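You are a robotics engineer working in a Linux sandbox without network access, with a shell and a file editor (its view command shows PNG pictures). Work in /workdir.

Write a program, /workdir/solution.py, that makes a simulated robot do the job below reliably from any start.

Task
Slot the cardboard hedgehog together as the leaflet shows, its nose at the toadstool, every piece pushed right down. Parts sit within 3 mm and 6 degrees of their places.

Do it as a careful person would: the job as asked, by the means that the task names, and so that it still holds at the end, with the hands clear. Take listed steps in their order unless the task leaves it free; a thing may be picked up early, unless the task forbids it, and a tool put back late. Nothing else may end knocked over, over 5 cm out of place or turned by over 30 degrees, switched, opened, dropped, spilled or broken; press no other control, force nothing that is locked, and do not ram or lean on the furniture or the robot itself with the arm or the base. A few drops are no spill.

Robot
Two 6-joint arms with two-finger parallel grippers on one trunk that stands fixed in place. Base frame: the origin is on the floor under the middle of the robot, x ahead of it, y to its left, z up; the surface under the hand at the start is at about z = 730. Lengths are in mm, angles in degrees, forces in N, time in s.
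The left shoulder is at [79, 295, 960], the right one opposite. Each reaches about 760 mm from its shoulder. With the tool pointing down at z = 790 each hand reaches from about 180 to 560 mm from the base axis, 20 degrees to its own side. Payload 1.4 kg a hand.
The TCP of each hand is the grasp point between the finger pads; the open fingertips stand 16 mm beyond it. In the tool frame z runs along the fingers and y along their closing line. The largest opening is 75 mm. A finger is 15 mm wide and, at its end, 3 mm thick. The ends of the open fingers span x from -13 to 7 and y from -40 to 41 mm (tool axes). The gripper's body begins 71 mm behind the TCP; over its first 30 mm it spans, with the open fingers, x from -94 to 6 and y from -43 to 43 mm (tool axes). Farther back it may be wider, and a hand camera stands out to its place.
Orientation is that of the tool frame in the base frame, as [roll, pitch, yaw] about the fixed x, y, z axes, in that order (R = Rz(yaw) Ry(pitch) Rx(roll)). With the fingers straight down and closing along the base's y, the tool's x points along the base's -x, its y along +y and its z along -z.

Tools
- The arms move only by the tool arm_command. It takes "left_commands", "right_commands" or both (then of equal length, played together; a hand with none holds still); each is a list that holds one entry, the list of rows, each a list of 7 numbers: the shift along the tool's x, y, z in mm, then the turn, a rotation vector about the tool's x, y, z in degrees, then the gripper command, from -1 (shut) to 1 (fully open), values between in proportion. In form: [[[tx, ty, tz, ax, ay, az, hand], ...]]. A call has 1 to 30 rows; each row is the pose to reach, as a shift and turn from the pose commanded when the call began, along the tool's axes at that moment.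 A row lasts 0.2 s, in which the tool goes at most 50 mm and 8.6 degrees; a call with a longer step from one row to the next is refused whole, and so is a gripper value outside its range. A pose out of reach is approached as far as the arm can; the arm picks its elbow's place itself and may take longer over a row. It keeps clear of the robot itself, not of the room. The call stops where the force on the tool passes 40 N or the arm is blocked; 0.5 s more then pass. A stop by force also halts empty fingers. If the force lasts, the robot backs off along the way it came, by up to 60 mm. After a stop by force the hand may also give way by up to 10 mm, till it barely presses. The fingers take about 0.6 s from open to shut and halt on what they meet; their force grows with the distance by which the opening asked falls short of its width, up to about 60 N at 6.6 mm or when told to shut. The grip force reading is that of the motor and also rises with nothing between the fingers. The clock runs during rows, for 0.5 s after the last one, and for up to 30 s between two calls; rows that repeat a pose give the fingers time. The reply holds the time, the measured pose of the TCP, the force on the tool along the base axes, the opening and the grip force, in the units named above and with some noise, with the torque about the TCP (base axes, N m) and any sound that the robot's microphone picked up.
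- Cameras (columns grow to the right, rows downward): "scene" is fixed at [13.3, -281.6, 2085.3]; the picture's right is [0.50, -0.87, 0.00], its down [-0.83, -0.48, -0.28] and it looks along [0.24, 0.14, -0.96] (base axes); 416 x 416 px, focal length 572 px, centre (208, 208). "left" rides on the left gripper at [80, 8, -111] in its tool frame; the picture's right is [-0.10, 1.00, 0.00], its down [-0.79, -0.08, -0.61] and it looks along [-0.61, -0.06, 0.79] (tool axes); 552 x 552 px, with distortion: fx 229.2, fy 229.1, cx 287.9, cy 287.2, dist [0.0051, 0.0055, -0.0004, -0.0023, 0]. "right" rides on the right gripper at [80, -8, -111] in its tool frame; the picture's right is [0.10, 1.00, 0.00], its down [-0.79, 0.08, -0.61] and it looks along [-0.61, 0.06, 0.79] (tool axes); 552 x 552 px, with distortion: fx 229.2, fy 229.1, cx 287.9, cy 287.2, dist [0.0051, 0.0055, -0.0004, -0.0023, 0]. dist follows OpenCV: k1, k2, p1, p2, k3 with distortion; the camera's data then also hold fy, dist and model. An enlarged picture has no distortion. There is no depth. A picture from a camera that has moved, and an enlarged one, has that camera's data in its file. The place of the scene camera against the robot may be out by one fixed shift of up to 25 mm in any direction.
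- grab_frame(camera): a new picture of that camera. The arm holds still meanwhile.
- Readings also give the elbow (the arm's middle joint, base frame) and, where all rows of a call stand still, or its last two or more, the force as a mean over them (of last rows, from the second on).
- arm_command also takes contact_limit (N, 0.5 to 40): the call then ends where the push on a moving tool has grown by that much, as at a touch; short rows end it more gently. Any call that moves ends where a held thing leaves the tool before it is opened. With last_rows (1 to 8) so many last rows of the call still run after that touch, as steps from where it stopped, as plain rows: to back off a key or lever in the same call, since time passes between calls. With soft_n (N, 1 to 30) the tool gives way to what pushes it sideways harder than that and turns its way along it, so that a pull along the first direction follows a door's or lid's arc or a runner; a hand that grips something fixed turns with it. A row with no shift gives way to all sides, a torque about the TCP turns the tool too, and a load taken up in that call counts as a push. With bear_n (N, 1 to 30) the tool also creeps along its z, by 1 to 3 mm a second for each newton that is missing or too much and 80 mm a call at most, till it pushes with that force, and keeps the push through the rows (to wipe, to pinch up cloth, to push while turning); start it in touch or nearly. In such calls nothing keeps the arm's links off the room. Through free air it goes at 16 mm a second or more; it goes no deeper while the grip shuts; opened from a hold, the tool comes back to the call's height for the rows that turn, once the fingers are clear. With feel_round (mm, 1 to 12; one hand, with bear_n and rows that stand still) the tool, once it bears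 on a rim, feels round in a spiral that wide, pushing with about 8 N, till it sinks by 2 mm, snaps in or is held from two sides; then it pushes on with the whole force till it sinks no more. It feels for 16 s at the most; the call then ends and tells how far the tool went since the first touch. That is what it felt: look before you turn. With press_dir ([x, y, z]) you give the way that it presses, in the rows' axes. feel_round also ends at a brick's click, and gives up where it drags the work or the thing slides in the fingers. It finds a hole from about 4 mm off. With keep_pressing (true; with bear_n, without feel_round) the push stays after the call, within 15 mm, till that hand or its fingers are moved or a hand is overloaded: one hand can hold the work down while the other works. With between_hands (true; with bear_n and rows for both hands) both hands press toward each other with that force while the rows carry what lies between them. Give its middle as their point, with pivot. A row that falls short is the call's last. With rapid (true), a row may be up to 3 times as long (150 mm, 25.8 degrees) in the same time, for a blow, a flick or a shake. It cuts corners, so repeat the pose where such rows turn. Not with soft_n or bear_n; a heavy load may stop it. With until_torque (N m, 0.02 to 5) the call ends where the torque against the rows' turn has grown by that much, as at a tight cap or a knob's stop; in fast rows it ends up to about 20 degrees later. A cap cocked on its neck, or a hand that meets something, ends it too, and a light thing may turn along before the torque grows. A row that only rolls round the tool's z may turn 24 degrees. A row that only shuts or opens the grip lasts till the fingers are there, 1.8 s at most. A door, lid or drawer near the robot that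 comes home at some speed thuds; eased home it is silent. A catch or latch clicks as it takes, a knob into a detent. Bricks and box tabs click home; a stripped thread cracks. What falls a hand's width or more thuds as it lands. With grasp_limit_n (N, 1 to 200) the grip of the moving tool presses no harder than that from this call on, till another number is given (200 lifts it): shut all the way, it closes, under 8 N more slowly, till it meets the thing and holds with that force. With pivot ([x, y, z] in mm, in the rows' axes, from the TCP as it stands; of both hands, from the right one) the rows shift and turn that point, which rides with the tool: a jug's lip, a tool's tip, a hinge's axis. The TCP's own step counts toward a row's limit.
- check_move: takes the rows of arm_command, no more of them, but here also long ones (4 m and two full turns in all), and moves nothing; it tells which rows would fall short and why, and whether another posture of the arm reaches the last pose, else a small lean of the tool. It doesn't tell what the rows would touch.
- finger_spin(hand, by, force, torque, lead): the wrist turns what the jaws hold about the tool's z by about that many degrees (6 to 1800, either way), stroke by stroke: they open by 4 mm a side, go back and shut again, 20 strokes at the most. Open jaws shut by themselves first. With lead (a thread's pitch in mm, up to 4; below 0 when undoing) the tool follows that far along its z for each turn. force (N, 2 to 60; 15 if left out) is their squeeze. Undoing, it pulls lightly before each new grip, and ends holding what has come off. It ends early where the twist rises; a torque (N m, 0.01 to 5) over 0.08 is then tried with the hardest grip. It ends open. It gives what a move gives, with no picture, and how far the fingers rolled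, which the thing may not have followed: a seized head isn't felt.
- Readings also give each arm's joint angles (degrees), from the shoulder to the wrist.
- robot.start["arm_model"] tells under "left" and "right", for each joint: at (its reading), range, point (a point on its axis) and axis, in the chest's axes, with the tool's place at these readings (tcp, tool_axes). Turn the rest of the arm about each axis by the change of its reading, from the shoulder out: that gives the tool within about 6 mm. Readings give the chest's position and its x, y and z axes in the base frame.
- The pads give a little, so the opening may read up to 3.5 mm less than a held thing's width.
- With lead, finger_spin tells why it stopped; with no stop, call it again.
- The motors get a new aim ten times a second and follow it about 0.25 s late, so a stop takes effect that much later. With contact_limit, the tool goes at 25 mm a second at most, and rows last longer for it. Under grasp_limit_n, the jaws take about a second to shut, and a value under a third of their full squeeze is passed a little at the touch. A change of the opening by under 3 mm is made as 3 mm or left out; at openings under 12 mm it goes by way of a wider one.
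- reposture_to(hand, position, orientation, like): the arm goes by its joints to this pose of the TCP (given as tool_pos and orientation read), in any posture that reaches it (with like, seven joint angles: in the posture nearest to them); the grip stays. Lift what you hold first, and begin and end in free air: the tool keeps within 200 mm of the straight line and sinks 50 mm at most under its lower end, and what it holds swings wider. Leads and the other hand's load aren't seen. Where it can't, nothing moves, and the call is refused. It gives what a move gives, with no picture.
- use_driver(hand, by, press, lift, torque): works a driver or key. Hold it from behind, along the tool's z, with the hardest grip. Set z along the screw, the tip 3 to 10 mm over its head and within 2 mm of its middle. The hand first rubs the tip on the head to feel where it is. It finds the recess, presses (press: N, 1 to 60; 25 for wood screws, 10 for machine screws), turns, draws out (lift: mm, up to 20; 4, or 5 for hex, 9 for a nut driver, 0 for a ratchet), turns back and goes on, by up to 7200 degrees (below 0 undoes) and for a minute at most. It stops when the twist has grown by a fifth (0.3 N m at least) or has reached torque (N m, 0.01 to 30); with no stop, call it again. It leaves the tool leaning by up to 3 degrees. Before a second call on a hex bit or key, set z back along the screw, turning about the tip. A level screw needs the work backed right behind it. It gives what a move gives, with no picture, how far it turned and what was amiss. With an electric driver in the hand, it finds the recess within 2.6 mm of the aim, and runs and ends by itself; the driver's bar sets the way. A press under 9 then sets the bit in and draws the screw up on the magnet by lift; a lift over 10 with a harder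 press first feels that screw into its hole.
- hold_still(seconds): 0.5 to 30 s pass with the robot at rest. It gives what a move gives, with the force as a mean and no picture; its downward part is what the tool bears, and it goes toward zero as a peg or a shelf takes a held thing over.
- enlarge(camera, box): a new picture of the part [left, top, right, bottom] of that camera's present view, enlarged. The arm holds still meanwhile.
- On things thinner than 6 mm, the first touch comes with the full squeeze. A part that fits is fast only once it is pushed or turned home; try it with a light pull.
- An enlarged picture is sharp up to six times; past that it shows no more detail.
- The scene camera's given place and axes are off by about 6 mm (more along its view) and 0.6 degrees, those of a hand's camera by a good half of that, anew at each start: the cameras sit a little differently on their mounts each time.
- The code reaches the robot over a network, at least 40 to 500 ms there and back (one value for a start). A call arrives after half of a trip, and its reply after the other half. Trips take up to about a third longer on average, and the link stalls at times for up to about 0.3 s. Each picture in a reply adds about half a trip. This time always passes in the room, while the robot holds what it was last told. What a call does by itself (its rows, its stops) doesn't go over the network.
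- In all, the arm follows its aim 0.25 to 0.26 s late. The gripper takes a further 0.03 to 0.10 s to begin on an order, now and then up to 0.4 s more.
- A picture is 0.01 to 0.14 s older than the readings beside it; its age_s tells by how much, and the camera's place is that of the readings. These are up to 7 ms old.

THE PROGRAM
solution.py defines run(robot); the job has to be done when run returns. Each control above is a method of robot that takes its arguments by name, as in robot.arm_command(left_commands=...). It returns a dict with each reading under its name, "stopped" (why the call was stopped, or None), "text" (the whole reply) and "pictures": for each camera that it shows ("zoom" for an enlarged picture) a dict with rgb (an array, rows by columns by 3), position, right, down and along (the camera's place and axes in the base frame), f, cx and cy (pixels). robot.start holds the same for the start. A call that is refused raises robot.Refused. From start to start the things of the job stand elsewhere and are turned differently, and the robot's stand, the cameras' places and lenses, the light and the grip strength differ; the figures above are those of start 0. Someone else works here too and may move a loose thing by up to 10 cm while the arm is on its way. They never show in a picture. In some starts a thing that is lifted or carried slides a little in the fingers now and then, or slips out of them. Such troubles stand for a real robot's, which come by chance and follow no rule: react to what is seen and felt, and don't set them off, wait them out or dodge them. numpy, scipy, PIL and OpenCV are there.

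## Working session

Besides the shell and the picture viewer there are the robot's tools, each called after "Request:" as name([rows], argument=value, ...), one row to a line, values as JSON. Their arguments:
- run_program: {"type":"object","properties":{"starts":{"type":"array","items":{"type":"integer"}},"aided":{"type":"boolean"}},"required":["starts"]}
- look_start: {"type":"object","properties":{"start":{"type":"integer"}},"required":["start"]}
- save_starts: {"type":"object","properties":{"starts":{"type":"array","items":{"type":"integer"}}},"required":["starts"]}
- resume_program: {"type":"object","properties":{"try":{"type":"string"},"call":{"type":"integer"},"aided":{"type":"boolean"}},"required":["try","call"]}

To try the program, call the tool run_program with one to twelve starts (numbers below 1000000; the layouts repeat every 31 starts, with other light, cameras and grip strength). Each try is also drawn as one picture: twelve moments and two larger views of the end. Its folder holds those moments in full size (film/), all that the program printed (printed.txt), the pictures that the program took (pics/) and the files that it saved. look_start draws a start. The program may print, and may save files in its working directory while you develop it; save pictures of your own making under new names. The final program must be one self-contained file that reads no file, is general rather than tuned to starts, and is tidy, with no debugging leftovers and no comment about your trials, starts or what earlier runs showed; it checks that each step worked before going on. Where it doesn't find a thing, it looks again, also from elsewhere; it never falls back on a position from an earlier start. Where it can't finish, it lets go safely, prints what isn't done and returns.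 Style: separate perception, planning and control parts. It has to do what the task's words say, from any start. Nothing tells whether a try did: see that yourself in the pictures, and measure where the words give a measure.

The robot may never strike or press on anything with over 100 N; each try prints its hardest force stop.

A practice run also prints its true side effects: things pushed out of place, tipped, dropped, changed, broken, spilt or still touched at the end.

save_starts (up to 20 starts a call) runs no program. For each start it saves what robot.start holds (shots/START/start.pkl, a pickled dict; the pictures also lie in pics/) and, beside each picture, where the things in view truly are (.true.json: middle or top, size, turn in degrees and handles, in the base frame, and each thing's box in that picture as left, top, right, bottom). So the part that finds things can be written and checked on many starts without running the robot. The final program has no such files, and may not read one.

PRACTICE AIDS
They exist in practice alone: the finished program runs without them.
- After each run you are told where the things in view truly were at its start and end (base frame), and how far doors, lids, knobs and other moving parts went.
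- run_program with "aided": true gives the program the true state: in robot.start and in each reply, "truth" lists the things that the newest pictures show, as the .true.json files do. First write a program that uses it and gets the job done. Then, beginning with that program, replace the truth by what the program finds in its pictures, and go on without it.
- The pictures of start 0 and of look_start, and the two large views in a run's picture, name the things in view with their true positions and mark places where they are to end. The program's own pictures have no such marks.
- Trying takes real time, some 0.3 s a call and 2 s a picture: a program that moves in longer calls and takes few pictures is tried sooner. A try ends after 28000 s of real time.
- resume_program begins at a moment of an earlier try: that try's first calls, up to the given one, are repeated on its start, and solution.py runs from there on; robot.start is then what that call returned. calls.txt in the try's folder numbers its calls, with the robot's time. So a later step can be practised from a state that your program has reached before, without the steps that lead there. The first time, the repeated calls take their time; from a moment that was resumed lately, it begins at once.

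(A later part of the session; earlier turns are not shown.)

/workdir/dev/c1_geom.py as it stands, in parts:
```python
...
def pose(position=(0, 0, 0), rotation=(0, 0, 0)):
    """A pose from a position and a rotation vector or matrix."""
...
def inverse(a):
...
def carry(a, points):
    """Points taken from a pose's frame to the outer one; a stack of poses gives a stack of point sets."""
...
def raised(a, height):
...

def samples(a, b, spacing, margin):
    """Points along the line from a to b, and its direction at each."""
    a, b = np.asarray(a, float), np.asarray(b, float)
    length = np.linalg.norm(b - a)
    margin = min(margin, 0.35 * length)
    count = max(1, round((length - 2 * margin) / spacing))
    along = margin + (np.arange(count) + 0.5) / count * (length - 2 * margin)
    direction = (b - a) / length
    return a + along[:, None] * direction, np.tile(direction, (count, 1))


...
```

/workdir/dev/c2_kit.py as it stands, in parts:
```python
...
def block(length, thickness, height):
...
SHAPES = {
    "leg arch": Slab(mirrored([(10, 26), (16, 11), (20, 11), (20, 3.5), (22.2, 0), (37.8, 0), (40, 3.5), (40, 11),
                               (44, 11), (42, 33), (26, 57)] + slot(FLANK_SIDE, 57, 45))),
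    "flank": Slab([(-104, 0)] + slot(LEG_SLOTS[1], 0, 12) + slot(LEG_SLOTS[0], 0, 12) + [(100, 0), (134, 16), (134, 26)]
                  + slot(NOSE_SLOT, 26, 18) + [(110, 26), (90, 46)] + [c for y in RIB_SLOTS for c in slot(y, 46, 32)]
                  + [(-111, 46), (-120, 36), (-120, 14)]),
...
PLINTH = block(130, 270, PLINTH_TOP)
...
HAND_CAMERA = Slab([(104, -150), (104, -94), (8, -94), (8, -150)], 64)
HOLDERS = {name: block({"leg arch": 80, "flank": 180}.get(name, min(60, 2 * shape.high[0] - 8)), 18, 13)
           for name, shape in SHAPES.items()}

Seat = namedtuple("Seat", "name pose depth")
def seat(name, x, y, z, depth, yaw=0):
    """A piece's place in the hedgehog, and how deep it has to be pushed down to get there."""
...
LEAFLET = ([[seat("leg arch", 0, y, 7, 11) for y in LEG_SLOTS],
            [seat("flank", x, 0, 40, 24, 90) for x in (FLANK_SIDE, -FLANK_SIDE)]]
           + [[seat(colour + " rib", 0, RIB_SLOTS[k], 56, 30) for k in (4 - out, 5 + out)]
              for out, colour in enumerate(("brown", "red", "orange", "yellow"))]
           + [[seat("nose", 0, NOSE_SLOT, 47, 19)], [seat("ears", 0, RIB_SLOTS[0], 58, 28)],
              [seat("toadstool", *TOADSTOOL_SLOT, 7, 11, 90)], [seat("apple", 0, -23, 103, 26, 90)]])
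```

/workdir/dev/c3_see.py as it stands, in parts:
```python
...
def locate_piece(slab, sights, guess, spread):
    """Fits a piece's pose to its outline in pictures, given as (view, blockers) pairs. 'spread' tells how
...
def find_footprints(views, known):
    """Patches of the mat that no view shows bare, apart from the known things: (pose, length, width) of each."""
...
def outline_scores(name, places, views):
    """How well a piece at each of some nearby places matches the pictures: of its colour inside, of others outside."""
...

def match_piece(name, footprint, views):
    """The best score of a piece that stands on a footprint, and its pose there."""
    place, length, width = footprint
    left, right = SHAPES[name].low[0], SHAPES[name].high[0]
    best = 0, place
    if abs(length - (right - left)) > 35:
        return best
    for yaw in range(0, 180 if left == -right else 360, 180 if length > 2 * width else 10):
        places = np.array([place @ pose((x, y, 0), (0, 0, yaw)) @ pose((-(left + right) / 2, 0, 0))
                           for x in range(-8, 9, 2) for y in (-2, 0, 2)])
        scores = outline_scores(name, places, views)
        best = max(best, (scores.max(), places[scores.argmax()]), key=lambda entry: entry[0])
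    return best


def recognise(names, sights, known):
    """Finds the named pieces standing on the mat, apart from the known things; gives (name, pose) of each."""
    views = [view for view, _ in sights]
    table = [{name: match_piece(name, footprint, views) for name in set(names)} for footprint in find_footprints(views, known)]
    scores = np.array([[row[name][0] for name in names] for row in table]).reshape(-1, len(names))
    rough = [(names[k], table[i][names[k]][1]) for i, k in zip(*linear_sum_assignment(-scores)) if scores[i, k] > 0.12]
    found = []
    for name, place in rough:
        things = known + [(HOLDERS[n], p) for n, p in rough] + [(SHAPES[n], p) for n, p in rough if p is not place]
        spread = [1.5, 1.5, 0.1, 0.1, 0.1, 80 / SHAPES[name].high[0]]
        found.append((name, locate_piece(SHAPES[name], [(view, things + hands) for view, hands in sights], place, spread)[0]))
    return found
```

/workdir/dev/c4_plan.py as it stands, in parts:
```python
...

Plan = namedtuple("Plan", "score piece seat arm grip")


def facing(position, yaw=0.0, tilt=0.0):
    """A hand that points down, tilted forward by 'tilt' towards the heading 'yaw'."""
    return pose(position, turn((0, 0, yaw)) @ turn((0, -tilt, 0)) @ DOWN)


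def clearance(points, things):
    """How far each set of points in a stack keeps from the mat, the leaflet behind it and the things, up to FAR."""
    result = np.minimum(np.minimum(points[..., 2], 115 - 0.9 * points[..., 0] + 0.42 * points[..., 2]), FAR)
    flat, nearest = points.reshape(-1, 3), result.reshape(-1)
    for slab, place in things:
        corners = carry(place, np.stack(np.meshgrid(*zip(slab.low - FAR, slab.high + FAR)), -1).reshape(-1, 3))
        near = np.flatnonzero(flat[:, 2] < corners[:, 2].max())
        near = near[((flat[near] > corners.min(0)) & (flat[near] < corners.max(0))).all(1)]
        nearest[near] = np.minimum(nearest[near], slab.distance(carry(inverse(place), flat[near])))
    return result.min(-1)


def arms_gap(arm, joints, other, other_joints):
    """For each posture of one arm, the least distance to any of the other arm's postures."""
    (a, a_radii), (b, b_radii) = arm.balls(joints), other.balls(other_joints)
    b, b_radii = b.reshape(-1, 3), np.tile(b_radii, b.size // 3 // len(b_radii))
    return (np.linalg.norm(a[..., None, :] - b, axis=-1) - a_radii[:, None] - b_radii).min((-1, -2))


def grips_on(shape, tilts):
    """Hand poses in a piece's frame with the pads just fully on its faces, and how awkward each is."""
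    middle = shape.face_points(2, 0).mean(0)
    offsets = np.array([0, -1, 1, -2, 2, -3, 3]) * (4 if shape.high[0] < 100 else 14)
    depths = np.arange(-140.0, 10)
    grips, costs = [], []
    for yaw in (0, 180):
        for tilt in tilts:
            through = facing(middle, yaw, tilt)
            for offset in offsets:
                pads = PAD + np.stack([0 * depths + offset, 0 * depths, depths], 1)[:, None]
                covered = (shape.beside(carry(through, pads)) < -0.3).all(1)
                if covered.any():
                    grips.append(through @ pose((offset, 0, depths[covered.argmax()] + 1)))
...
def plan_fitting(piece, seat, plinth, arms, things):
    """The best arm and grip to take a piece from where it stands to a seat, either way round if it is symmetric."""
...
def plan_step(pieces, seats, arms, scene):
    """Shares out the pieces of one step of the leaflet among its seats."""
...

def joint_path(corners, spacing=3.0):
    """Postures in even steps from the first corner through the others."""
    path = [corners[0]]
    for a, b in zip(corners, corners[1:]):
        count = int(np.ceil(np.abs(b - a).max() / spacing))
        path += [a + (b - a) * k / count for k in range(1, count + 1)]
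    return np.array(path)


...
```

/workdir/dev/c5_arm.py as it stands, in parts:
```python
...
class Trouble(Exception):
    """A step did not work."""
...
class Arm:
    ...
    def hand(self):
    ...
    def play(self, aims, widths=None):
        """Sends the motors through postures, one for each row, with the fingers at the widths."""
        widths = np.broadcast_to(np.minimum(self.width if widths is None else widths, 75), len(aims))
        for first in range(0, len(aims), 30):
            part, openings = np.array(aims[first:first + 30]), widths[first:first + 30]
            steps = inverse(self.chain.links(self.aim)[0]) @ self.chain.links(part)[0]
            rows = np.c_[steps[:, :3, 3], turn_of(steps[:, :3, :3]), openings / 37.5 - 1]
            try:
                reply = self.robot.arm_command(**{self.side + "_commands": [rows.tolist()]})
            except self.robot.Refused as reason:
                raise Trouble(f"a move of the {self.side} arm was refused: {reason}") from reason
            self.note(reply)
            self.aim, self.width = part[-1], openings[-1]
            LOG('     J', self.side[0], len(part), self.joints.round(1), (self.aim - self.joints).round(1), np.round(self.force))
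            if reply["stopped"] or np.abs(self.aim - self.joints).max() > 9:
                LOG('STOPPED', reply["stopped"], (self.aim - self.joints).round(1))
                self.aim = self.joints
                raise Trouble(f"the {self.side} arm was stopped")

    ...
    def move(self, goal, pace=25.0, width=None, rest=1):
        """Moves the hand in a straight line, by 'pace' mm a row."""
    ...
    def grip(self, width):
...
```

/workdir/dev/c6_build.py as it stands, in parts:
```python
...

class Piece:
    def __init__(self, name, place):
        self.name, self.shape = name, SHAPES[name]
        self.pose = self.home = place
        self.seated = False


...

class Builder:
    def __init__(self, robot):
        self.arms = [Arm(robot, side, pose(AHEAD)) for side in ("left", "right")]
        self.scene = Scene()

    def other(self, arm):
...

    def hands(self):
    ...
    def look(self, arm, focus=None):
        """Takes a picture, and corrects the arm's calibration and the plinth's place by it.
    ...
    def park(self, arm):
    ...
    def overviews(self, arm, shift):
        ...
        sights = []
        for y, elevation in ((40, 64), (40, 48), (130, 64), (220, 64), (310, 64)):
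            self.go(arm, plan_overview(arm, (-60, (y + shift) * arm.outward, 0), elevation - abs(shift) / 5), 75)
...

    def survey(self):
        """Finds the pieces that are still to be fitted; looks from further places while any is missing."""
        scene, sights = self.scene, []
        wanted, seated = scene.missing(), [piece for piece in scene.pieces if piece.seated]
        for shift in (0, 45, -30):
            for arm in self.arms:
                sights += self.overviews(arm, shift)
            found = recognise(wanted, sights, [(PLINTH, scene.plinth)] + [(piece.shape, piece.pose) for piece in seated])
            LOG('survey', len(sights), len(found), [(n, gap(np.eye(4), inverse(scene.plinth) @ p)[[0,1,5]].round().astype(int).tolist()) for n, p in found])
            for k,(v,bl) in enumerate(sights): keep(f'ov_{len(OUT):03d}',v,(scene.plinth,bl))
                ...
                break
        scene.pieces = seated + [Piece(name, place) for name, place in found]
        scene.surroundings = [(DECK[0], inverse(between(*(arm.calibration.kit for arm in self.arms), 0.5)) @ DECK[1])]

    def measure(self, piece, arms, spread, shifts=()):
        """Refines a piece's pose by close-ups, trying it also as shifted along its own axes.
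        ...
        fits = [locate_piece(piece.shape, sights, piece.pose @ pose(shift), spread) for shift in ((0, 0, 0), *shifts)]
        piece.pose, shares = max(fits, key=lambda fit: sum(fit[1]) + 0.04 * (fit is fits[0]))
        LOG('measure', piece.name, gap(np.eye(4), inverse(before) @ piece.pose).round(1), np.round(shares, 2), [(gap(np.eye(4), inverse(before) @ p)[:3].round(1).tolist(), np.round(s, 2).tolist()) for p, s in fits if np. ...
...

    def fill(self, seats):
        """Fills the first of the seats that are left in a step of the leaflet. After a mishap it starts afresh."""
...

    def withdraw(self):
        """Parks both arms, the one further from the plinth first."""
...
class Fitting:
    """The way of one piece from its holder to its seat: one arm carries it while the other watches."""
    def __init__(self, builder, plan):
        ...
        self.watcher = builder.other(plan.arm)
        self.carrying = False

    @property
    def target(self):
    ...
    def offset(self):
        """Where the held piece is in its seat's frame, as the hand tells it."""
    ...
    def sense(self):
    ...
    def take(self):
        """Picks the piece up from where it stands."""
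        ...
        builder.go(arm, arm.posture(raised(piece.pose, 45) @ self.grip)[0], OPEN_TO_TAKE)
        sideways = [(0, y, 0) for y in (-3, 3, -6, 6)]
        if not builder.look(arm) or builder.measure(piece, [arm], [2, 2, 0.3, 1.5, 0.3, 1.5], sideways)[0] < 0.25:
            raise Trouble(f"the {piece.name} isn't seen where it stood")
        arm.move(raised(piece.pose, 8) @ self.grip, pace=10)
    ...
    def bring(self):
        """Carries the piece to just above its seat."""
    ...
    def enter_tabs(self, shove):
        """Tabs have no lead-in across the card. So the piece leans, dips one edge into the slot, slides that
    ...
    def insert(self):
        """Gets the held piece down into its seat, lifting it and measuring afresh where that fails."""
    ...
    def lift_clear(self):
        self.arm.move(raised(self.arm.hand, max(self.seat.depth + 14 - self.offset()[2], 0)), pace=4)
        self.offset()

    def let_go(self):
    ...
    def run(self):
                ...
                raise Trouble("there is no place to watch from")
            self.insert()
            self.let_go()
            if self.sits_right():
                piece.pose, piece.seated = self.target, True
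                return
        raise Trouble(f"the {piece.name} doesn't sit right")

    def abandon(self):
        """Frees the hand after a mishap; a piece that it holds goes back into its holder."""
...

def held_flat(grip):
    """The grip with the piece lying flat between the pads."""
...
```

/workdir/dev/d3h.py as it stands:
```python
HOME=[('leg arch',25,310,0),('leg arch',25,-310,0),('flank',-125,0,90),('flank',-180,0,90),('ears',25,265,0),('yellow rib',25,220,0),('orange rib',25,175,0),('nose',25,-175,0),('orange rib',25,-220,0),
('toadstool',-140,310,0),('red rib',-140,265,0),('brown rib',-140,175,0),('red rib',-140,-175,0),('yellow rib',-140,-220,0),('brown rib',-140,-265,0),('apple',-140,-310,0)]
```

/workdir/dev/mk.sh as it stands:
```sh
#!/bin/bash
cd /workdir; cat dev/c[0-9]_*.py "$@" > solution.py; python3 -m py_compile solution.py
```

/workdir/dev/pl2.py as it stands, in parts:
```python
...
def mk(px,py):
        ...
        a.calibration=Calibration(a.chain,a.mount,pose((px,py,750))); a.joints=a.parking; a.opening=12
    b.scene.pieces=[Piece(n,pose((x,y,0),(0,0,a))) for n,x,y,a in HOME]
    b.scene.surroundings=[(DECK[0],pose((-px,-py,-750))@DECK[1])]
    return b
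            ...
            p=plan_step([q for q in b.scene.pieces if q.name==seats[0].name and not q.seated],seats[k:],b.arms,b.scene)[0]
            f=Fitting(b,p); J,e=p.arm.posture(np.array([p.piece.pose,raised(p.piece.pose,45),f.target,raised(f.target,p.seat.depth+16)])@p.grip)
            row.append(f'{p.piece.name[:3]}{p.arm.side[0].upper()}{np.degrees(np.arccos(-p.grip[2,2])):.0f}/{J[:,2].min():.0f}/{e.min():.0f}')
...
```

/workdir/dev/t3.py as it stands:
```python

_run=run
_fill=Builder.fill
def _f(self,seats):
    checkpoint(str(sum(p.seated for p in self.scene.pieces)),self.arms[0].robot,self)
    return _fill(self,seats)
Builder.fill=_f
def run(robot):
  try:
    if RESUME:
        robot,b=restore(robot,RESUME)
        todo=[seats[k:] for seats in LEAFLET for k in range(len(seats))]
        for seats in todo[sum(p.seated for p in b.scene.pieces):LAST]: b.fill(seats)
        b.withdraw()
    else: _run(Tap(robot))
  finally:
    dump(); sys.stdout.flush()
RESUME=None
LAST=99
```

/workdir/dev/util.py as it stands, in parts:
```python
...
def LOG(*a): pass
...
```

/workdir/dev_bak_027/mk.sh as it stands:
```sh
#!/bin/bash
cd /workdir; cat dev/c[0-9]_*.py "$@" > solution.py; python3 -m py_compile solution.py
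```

```bash
cd /workdir; cp -r dev dev_bak_031; python3 - <<'EOF'
import re
def sub(f,a,b,n=1):
    s=open(f).read(); assert s.count(a)>=1,(f,a); assert n!=1 or s.count(a)==1,(f,a,s.count(a)); open(f,'w').write(s.replace(a,b))
K,S,P,A,B='dev/c2_kit.py','dev/c3_see.py','dev/c4_plan.py','dev/c5_arm.py','dev/c6_build.py'
sub(K,'''HOLDERS = {name: block({"leg arch": 80, "flank": 180}.get(name, min(60, 2 * shape.high[0] - 8)), 18, 13)
           for name, shape in SHAPES.items()}
''','''HOLDER_HEIGHT = 13.0
HOLDER_LENGTHS = {"leg arch": 80, "flank": 180, "nose": 37, "ears": 43, "toadstool": 20, "apple": 40}
HOLDERS = {name: block(HOLDER_LENGTHS.get(name, 60), 18, HOLDER_HEIGHT) for name in SHAPES}
''')
s=open(S).read()
s=s[:s.index('def match_piece')]+'''def match_piece(name, footprint, views):
    """The best score of a piece that stands on a footprint, and its pose there."""
    place, length, width = footprint
    left, right = SHAPES[name].low[0], SHAPES[name].high[0]
    best = 0, place
    if abs(length - (right - left)) > 35:
        return best
    for yaw in range(0, 180 if left == -right else 360, 180 if length > 1.5 * width else 90):
        standing = place @ pose(rotation=(0, 0, yaw)) @ pose((-(left + right) / 2, 0, 0))
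        nearby = np.array([standing @ pose((x, y, 0)) for x in range(-8, 9, 2) for y in (-2, 0, 2)])
        best = max(best, (outline_scores(name, nearby, views).max(), standing), key=lambda entry: entry[0])
    return best


def recognise(names, sights, known, last_seen):
    """Finds the named pieces standing on the mat, apart from the known things; gives (name, pose) of each.
    In doubt a piece is where it was last seen. Its holder tells most exactly how it stands."""
    views = [view for view, _ in sights]
    table = [{name: match_piece(name, footprint, views) for name in set(names)} for footprint in find_footprints(views, known)]
    scores = np.array([[row[name][0] for name in names] for row in table]).reshape(-1, len(names))
    stayed = np.array([[any(seen == name and same_spot(place, row[name][1]) for seen, place in last_seen) for name in names]
                       for row in table]).reshape(scores.shape)
    pairs = zip(*linear_sum_assignment(scores * (1 + 2 * stayed), maximize=True))
    rough = [(names[k], table[i][names[k]][1]) for i, k in pairs if scores[i, k] > 0.12]
    found = []
    for name, place in rough:
        things = known + [(SHAPES[n], p) for n, p in rough] + [(HOLDERS[n], p) for n, p in rough if p is not place]
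        spread = [1.5, 1, 0.1, 0.1, 0.1, min(1.5, 60 / HOLDERS[name].high[0])]
        found.append((name, locate_piece(HOLDERS[name], [(view, things + hands) for view, hands in sights], place, spread)[0]))
    return found
'''
open(S,'w').write(s)
sub('dev/c1_geom.py','''def samples(''','''def same_spot(a, b):
    return np.linalg.norm(a[:3, 3] - b[:3, 3]) < 20


def samples(''')
sub(P,'''def joint_path(''','''def plan_detour(plan, arms, scene):
    """Where no grip reaches both a piece and its seat with ease: the plan to stand the piece in an empty holder
    first, from which one does. None if that is no better."""
    piece, things = plan.piece, scene.things(but=plan.piece)
    best, least = None, plan.score + 4
    for slab, place in scene.empty_holders() if plan.score < 14 else ():
        if slab.high[0] < piece.shape.high[0] + 15:
            onward = plan_fitting(Piece(piece.name, place), plan.seat, scene.plinth, arms, things)
            if onward.score > least:
                first = plan_fitting(piece, scene.holder_seat(piece.name, place), scene.plinth, arms, things)
                if first.score > least:
                    best, least = first, min(first.score, onward.score)
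    return best


def joint_path(''')
s=open(B).read()
i,j=s.index('class Piece:'),s.index('class Builder:')
s=s[:i]+s[j:]
open(B,'w').write(s)
sub(P,'''Plan = namedtuple("Plan", "score piece seat arm grip")
''','''Plan = namedtuple("Plan", "score piece seat arm grip")


class Piece:
    def __init__(self, name, place):
        self.name, self.shape, self.pose = name, SHAPES[name], place
        self.seated = False


class Scene:
    """What is known of the things on the mat. The plinth is loose, and the seated pieces move with it."""

    def __init__(self):
        self.pieces, self.holders = [], []
        self.surroundings = [(block(260, 1000, 85), pose((-120, 0, 0)))]
        self.plinth, self.plinth_spread = np.eye(4), None

    def on_mat(self, but=None):
        return self.holders + [(piece.shape, piece.pose) for piece in self.pieces if piece is not but]

    def things(self, but=None):
        return [(PLINTH, self.plinth)] + self.on_mat(but) + self.surroundings

    def empty_holders(self):
        return [(slab, place) for slab, place in self.holders if not any(same_spot(place, piece.pose) for piece in self.pieces)]

    def holder_seat(self, name, place):
        return Seat(name, inverse(self.plinth) @ place, HOLDER_HEIGHT)

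    def missing(self):
        """The names of the pieces that the hedgehog still lacks."""
        return [seat.name for step in LEAFLET for seat in step][sum(piece.seated for piece in self.pieces):]

    def set_out(self, found):
        """Replaces the pieces that are not yet seated by those found, each of which stands in a holder."""
        self.pieces = [piece for piece in self.pieces if piece.seated] + [Piece(name, place) for name, place in found]
        self.holders += [(HOLDERS[name], place) for name, place in found if not any(same_spot(place, at) for _, at in self.holders)]

    def move_plinth(self, place, spread):
        for piece in self.pieces:
            if piece.seated:
                piece.pose = place @ inverse(self.plinth) @ piece.pose
        self.plinth, self.plinth_spread = place, np.hypot(spread, [0.08, 0.08, 0.04])

    def doubt_plinth(self, distance):
        self.plinth_spread = np.hypot(self.plinth_spread, np.array([1, 1, 0.4]) * distance)
''')
sub(B,'((40, 64), (40, 48), (130, 64)','((40, 78), (40, 48), (130, 64)')
sub(B,'''        wanted, seated = scene.missing(), [piece for piece in scene.pieces if piece.seated]
''','''        wanted, last_seen = scene.missing(), [(piece.name, piece.pose) for piece in scene.pieces]
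''')
sub(B,'''            found = recognise(wanted, sights, [(PLINTH, scene.plinth)] + [(piece.shape, piece.pose) for piece in seated])
''','''            built = [(PLINTH, scene.plinth)] + [(piece.shape, piece.pose) for piece in scene.pieces if piece.seated]
            found = recognise(wanted, sights, built, last_seen)
''')
sub(B,'''        scene.pieces = seated + [Piece(name, place) for name, place in found]
''','''        scene.set_out(found)
''')
sub(B,'sum(fit[1]) + 0.04 * (fit is fits[0])','sum(fit[1]) + 0.12 * (fit is fits[0])')
sub(B,'''        sideways = [(0, y, 0) for y in (-3, 3, -6, 6)]
        if not builder.look(arm) or builder.measure(piece, [arm], [2, 2, 0.3, 1.5, 0.3, 1.5], sideways)[0] < 0.25:
''','''        spread, shifts = [2, 1, 0.3, 1, 0.3, min(1.2, 60 / piece.shape.high[0])], [(0, 2, 0), (0, -2, 0), (4, 0, 0), (-4, 0, 0)]
        if not builder.look(arm) or builder.measure(piece, [arm], spread, shifts)[0] < 0.25:
''')
s=open(B).read()
i,j=s.index('    def fill(self'),s.index('    def withdraw(self')
s=s[:i]+'''    def plan(self, seats):
        name = seats[0].name
        pieces = [piece for piece in self.scene.pieces if piece.name == name and not piece.seated]
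        if not pieces:
            raise Trouble(f"no {name} stands on the mat")
        plan = plan_step(pieces, seats, self.arms, self.scene)[0]
        if plan.arm is None:
            raise Trouble(f"there is no room to grip the {name}")
        LOG('=====', plan.piece.name, plan.arm.side, round(plan.score,1), carry(plan.grip,(0,0,16)).round(), plan.grip[:3,2].round(2))
        return plan

    def fill(self, seats):
        """Fills the first of the seats that are left in a step of the leaflet. After a mishap it starts afresh."""
        for tries_left in (3, 2, 1, 0):
            plan = self.plan(seats)
            detour = plan_detour(plan, self.arms, self.scene)
            fitting = Fitting(self, detour or plan)
            try:
                if detour:
                    LOG('DETOUR', detour.arm.side, round(detour.score,1), detour.seat.pose[:3,3].round(), detour.grip[:3,2].round(2))
                    fitting.move_over()
                    fitting = Fitting(self, self.plan(seats))
                return fitting.run()
            except Trouble as trouble:
                LOG('MISHAP', trouble)
                fitting.abandon()
                if not tries_left:
                    raise
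                print(f"Trying again, because {trouble}.")
            self.withdraw()
            self.scene.doubt_plinth(3.0)
            self.survey()

'''+s[j:]
i,j=s.index('    def abandon(self'),s.index('def held_flat')
s=s[:i]+'''    def set_down(self):
        """Stands the held piece in the holder that is its seat for now."""
        self.bring()
        for attempt in range(4):
            self.lift_clear()
            self.sense()
            if self.enter_tabs(1.5 + 0.5 * attempt)[2] < HOLDER_HEIGHT / 2:
                break
        self.let_go()
        self.piece.pose = self.target

    def move_over(self):
        """Takes the piece from its holder to another."""
        self.builder.park(self.watcher)
        self.take()
        self.set_down()

    def abandon(self):
        """Frees the hand after a mishap; a piece that it holds goes back into its holder."""
        if self.carrying and self.arm.holds_card:
            self.lift_clear()
            self.builder.park(self.watcher)
            self.seat = self.scene.holder_seat(self.piece.name, self.home)
            self.set_down()
        elif self.arm.hand[2, 3] < 200:
            self.let_go()
        self.piece.pose = self.home


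'''+s[j:]
open(B,'w').write(s)
sub(B,'''        self.carrying = False

    @property''','''        self.home, self.carrying = plan.piece.pose, False

    @property''')
sub(B,'''            self.insert()
            self.let_go()
''','''            try:
                self.insert()
            except Trouble:
                if arm.holds_card:
                    raise
            self.let_go()
''')
sub(B,'''        self.arm.move(raised(self.arm.hand, max(self.seat.depth + 14 - self.offset()[2], 0)), pace=4)
        self.offset()
''','''        lift = self.seat.depth + 14 - self.offset()[2]
        if lift > 2:
            self.arm.move(raised(self.arm.hand, lift), pace=4)
            self.offset()
''')
sub(A,'''raise Trouble(f"the {self.side} arm was stopped")''','''raise Trouble(f"the {self.side} arm was held up ({reply['stopped'] or 'it lags behind its aim'})")''')
sub('dev/pl2.py',"    b.scene.pieces=[Piece(n,pose((x,y,0),(0,0,a))) for n,x,y,a in HOME]\n","    b.scene.set_out([(n,pose((x,y,0),(0,0,a))) for n,x,y,a in HOME])\n")
sub('dev/pl2.py',"            f=Fitting(b,p);","""            d=plan_detour(p,b.arms,b.scene)
            if d:
                row.append(f'[{p.score:.0f}>{d.arm.side[0]}{d.score:.0f}@{d.seat.pose[0,3]:.0f},{d.seat.pose[1,3]:.0f}]'); d.piece.pose=d.seat.pose; p=b.plan(seats[k:])
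            f=Fitting(b,p);""")
EOF
cd dev; (python3 pl2.py "[(425,-100),(425,50),(475,50),(425,-50),(525,0)]" & sleep 3; python3 pl2.py "[(475,0),(525,-50),(525,-100),(475,-100),(475,-50)]"; wait)
```

```text
(475, 0) legL20/74/15 legR20/79/17 flaL45/72/15 flaR30/73/15 broL30/63/12 broR25/71/15 redL25/66/13 redR25/75/16 oraL30/79/17 oraR20/72/15 yelL25/75/16 yelR25/84/19 nosR45/52/9 earL25/86/19 toaL25/98/23 [12>r22@25,-310] appR45/70/14 23s
(425, -100) legL30/76/16 legR10/89/20 flaR10/80/17 flaR10/87/20 broR10/77/16 broR10/80/17 [8>l22@-140,175] redR10/73/15 redR10/77/16 oraL40/76/16 oraR10/88/20 yelL35/77/17 yelR5/84/19 nosR45/99/23 earL25/75/16 [-8>l22@25,265] toaL30/102/24 appR20/91/14 27s
(525, -50) legL40/76/16 legR25/79/17 flaR55/66/13 flaR40/62/12 broL55/77/16 broR30/72/15 redL45/72/15 redR35/85/19 oraL45/79/17 oraR30/81/18 yelL40/72/15 yelR25/74/16 nosR45/58/11 earL35/75/16 toaL30/78/17 appR50/55/10 21s
(425, 50) legL10/86/19 legR15/77/16 flaL15/74/16 flaL10/76/16 broL15/72/15 broR15/59/11 redL15/73/15 redR15/63/12 oraL10/74/16 oraR20/76/16 yelL10/78/17 yelR10/66/13 nosL45/63/12 earL15/94/22 toaL15/113/17 [0>r22@25,-310] appR40/75/16 23s
(525, -100) legL45/69/14 legR25/78/17 flaR55/68/14 flaR40/68/14 broR30/76/16 broR25/73/15 redL55/68/14 redR25/75/16 oraL50/71/15 oraR30/88/20 yelL50/75/16 yelR25/80/17 nosR45/75/16 earL45/77/17 toaL35/75/16 appR55/59/11 14s
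(475, -100) legL40/76/16 legR10/70/14 flaR25/73/15 flaR15/74/16 broR20/76/16 broR15/73/15 [8>l22@-140,175] redR25/81/18 redR15/73/15 oraL45/76/16 oraR20/87/19 yelL40/72/15 yelR10/72/15 nosR45/89/20 earL35/76/16 toaL25/84/19 appR20/73/15 19s
(475, 50) legL15/77/16 legR25/75/16 flaL35/75/16 flaL20/71/15 broL30/77/16 broR25/56/10 redL25/76/16 redR25/64/13 oraL20/72/15 oraR30/78/17 yelL25/84/19 yelR25/74/16 [10>r22@-140,-175] nosL25/65/13 earL15/79/17 toaL15/98/18 [5>r22@25,-310] appR55/76/16 30s
(475, -50) legL30/77/17 legR10/72/15 flaR35/75/16 flaR20/71/15 broR30/67/13 broR20/73/15 [13>l22@25,310] redL40/73/15 redR25/84/19 oraL35/73/15 oraR20/81/18 yelL35/79/17 yelR25/91/21 nosR45/73/15 earL25/75/16 toaL25/92/21 appR25/55/10 18s
(425, -50) legL20/77/16 legR10/89/20 flaR15/75/16 flaR10/77/17 broR15/65/13 broR10/71/15 [13>l22@25,310] redL35/77/17 redR10/77/16 oraL30/79/17 oraR10/82/18 yelL25/78/17 yelR5/78/17 nosR45/84/19 earL15/75/16 [6>l22@25,265] toaL30/109/26 appR10/60/9 24s
(525, 0) legL30/74/15 legR30/79/17 flaR55/60/11 flaL50/65/13 broL45/76/16 broR40/79/17 redL40/73/15 redR35/75/16 oraL40/79/17 oraR30/73/15 yelL35/76/16 yelR35/84/19 [6>r15@-140,175] nosL45/105/24 earL35/86/19 toaL30/83/18 appR50/52/9 27s
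```

```bash
cd /workdir
dev/mk.sh dev/h.py dev/t3.py
```

```text
(no output)
```

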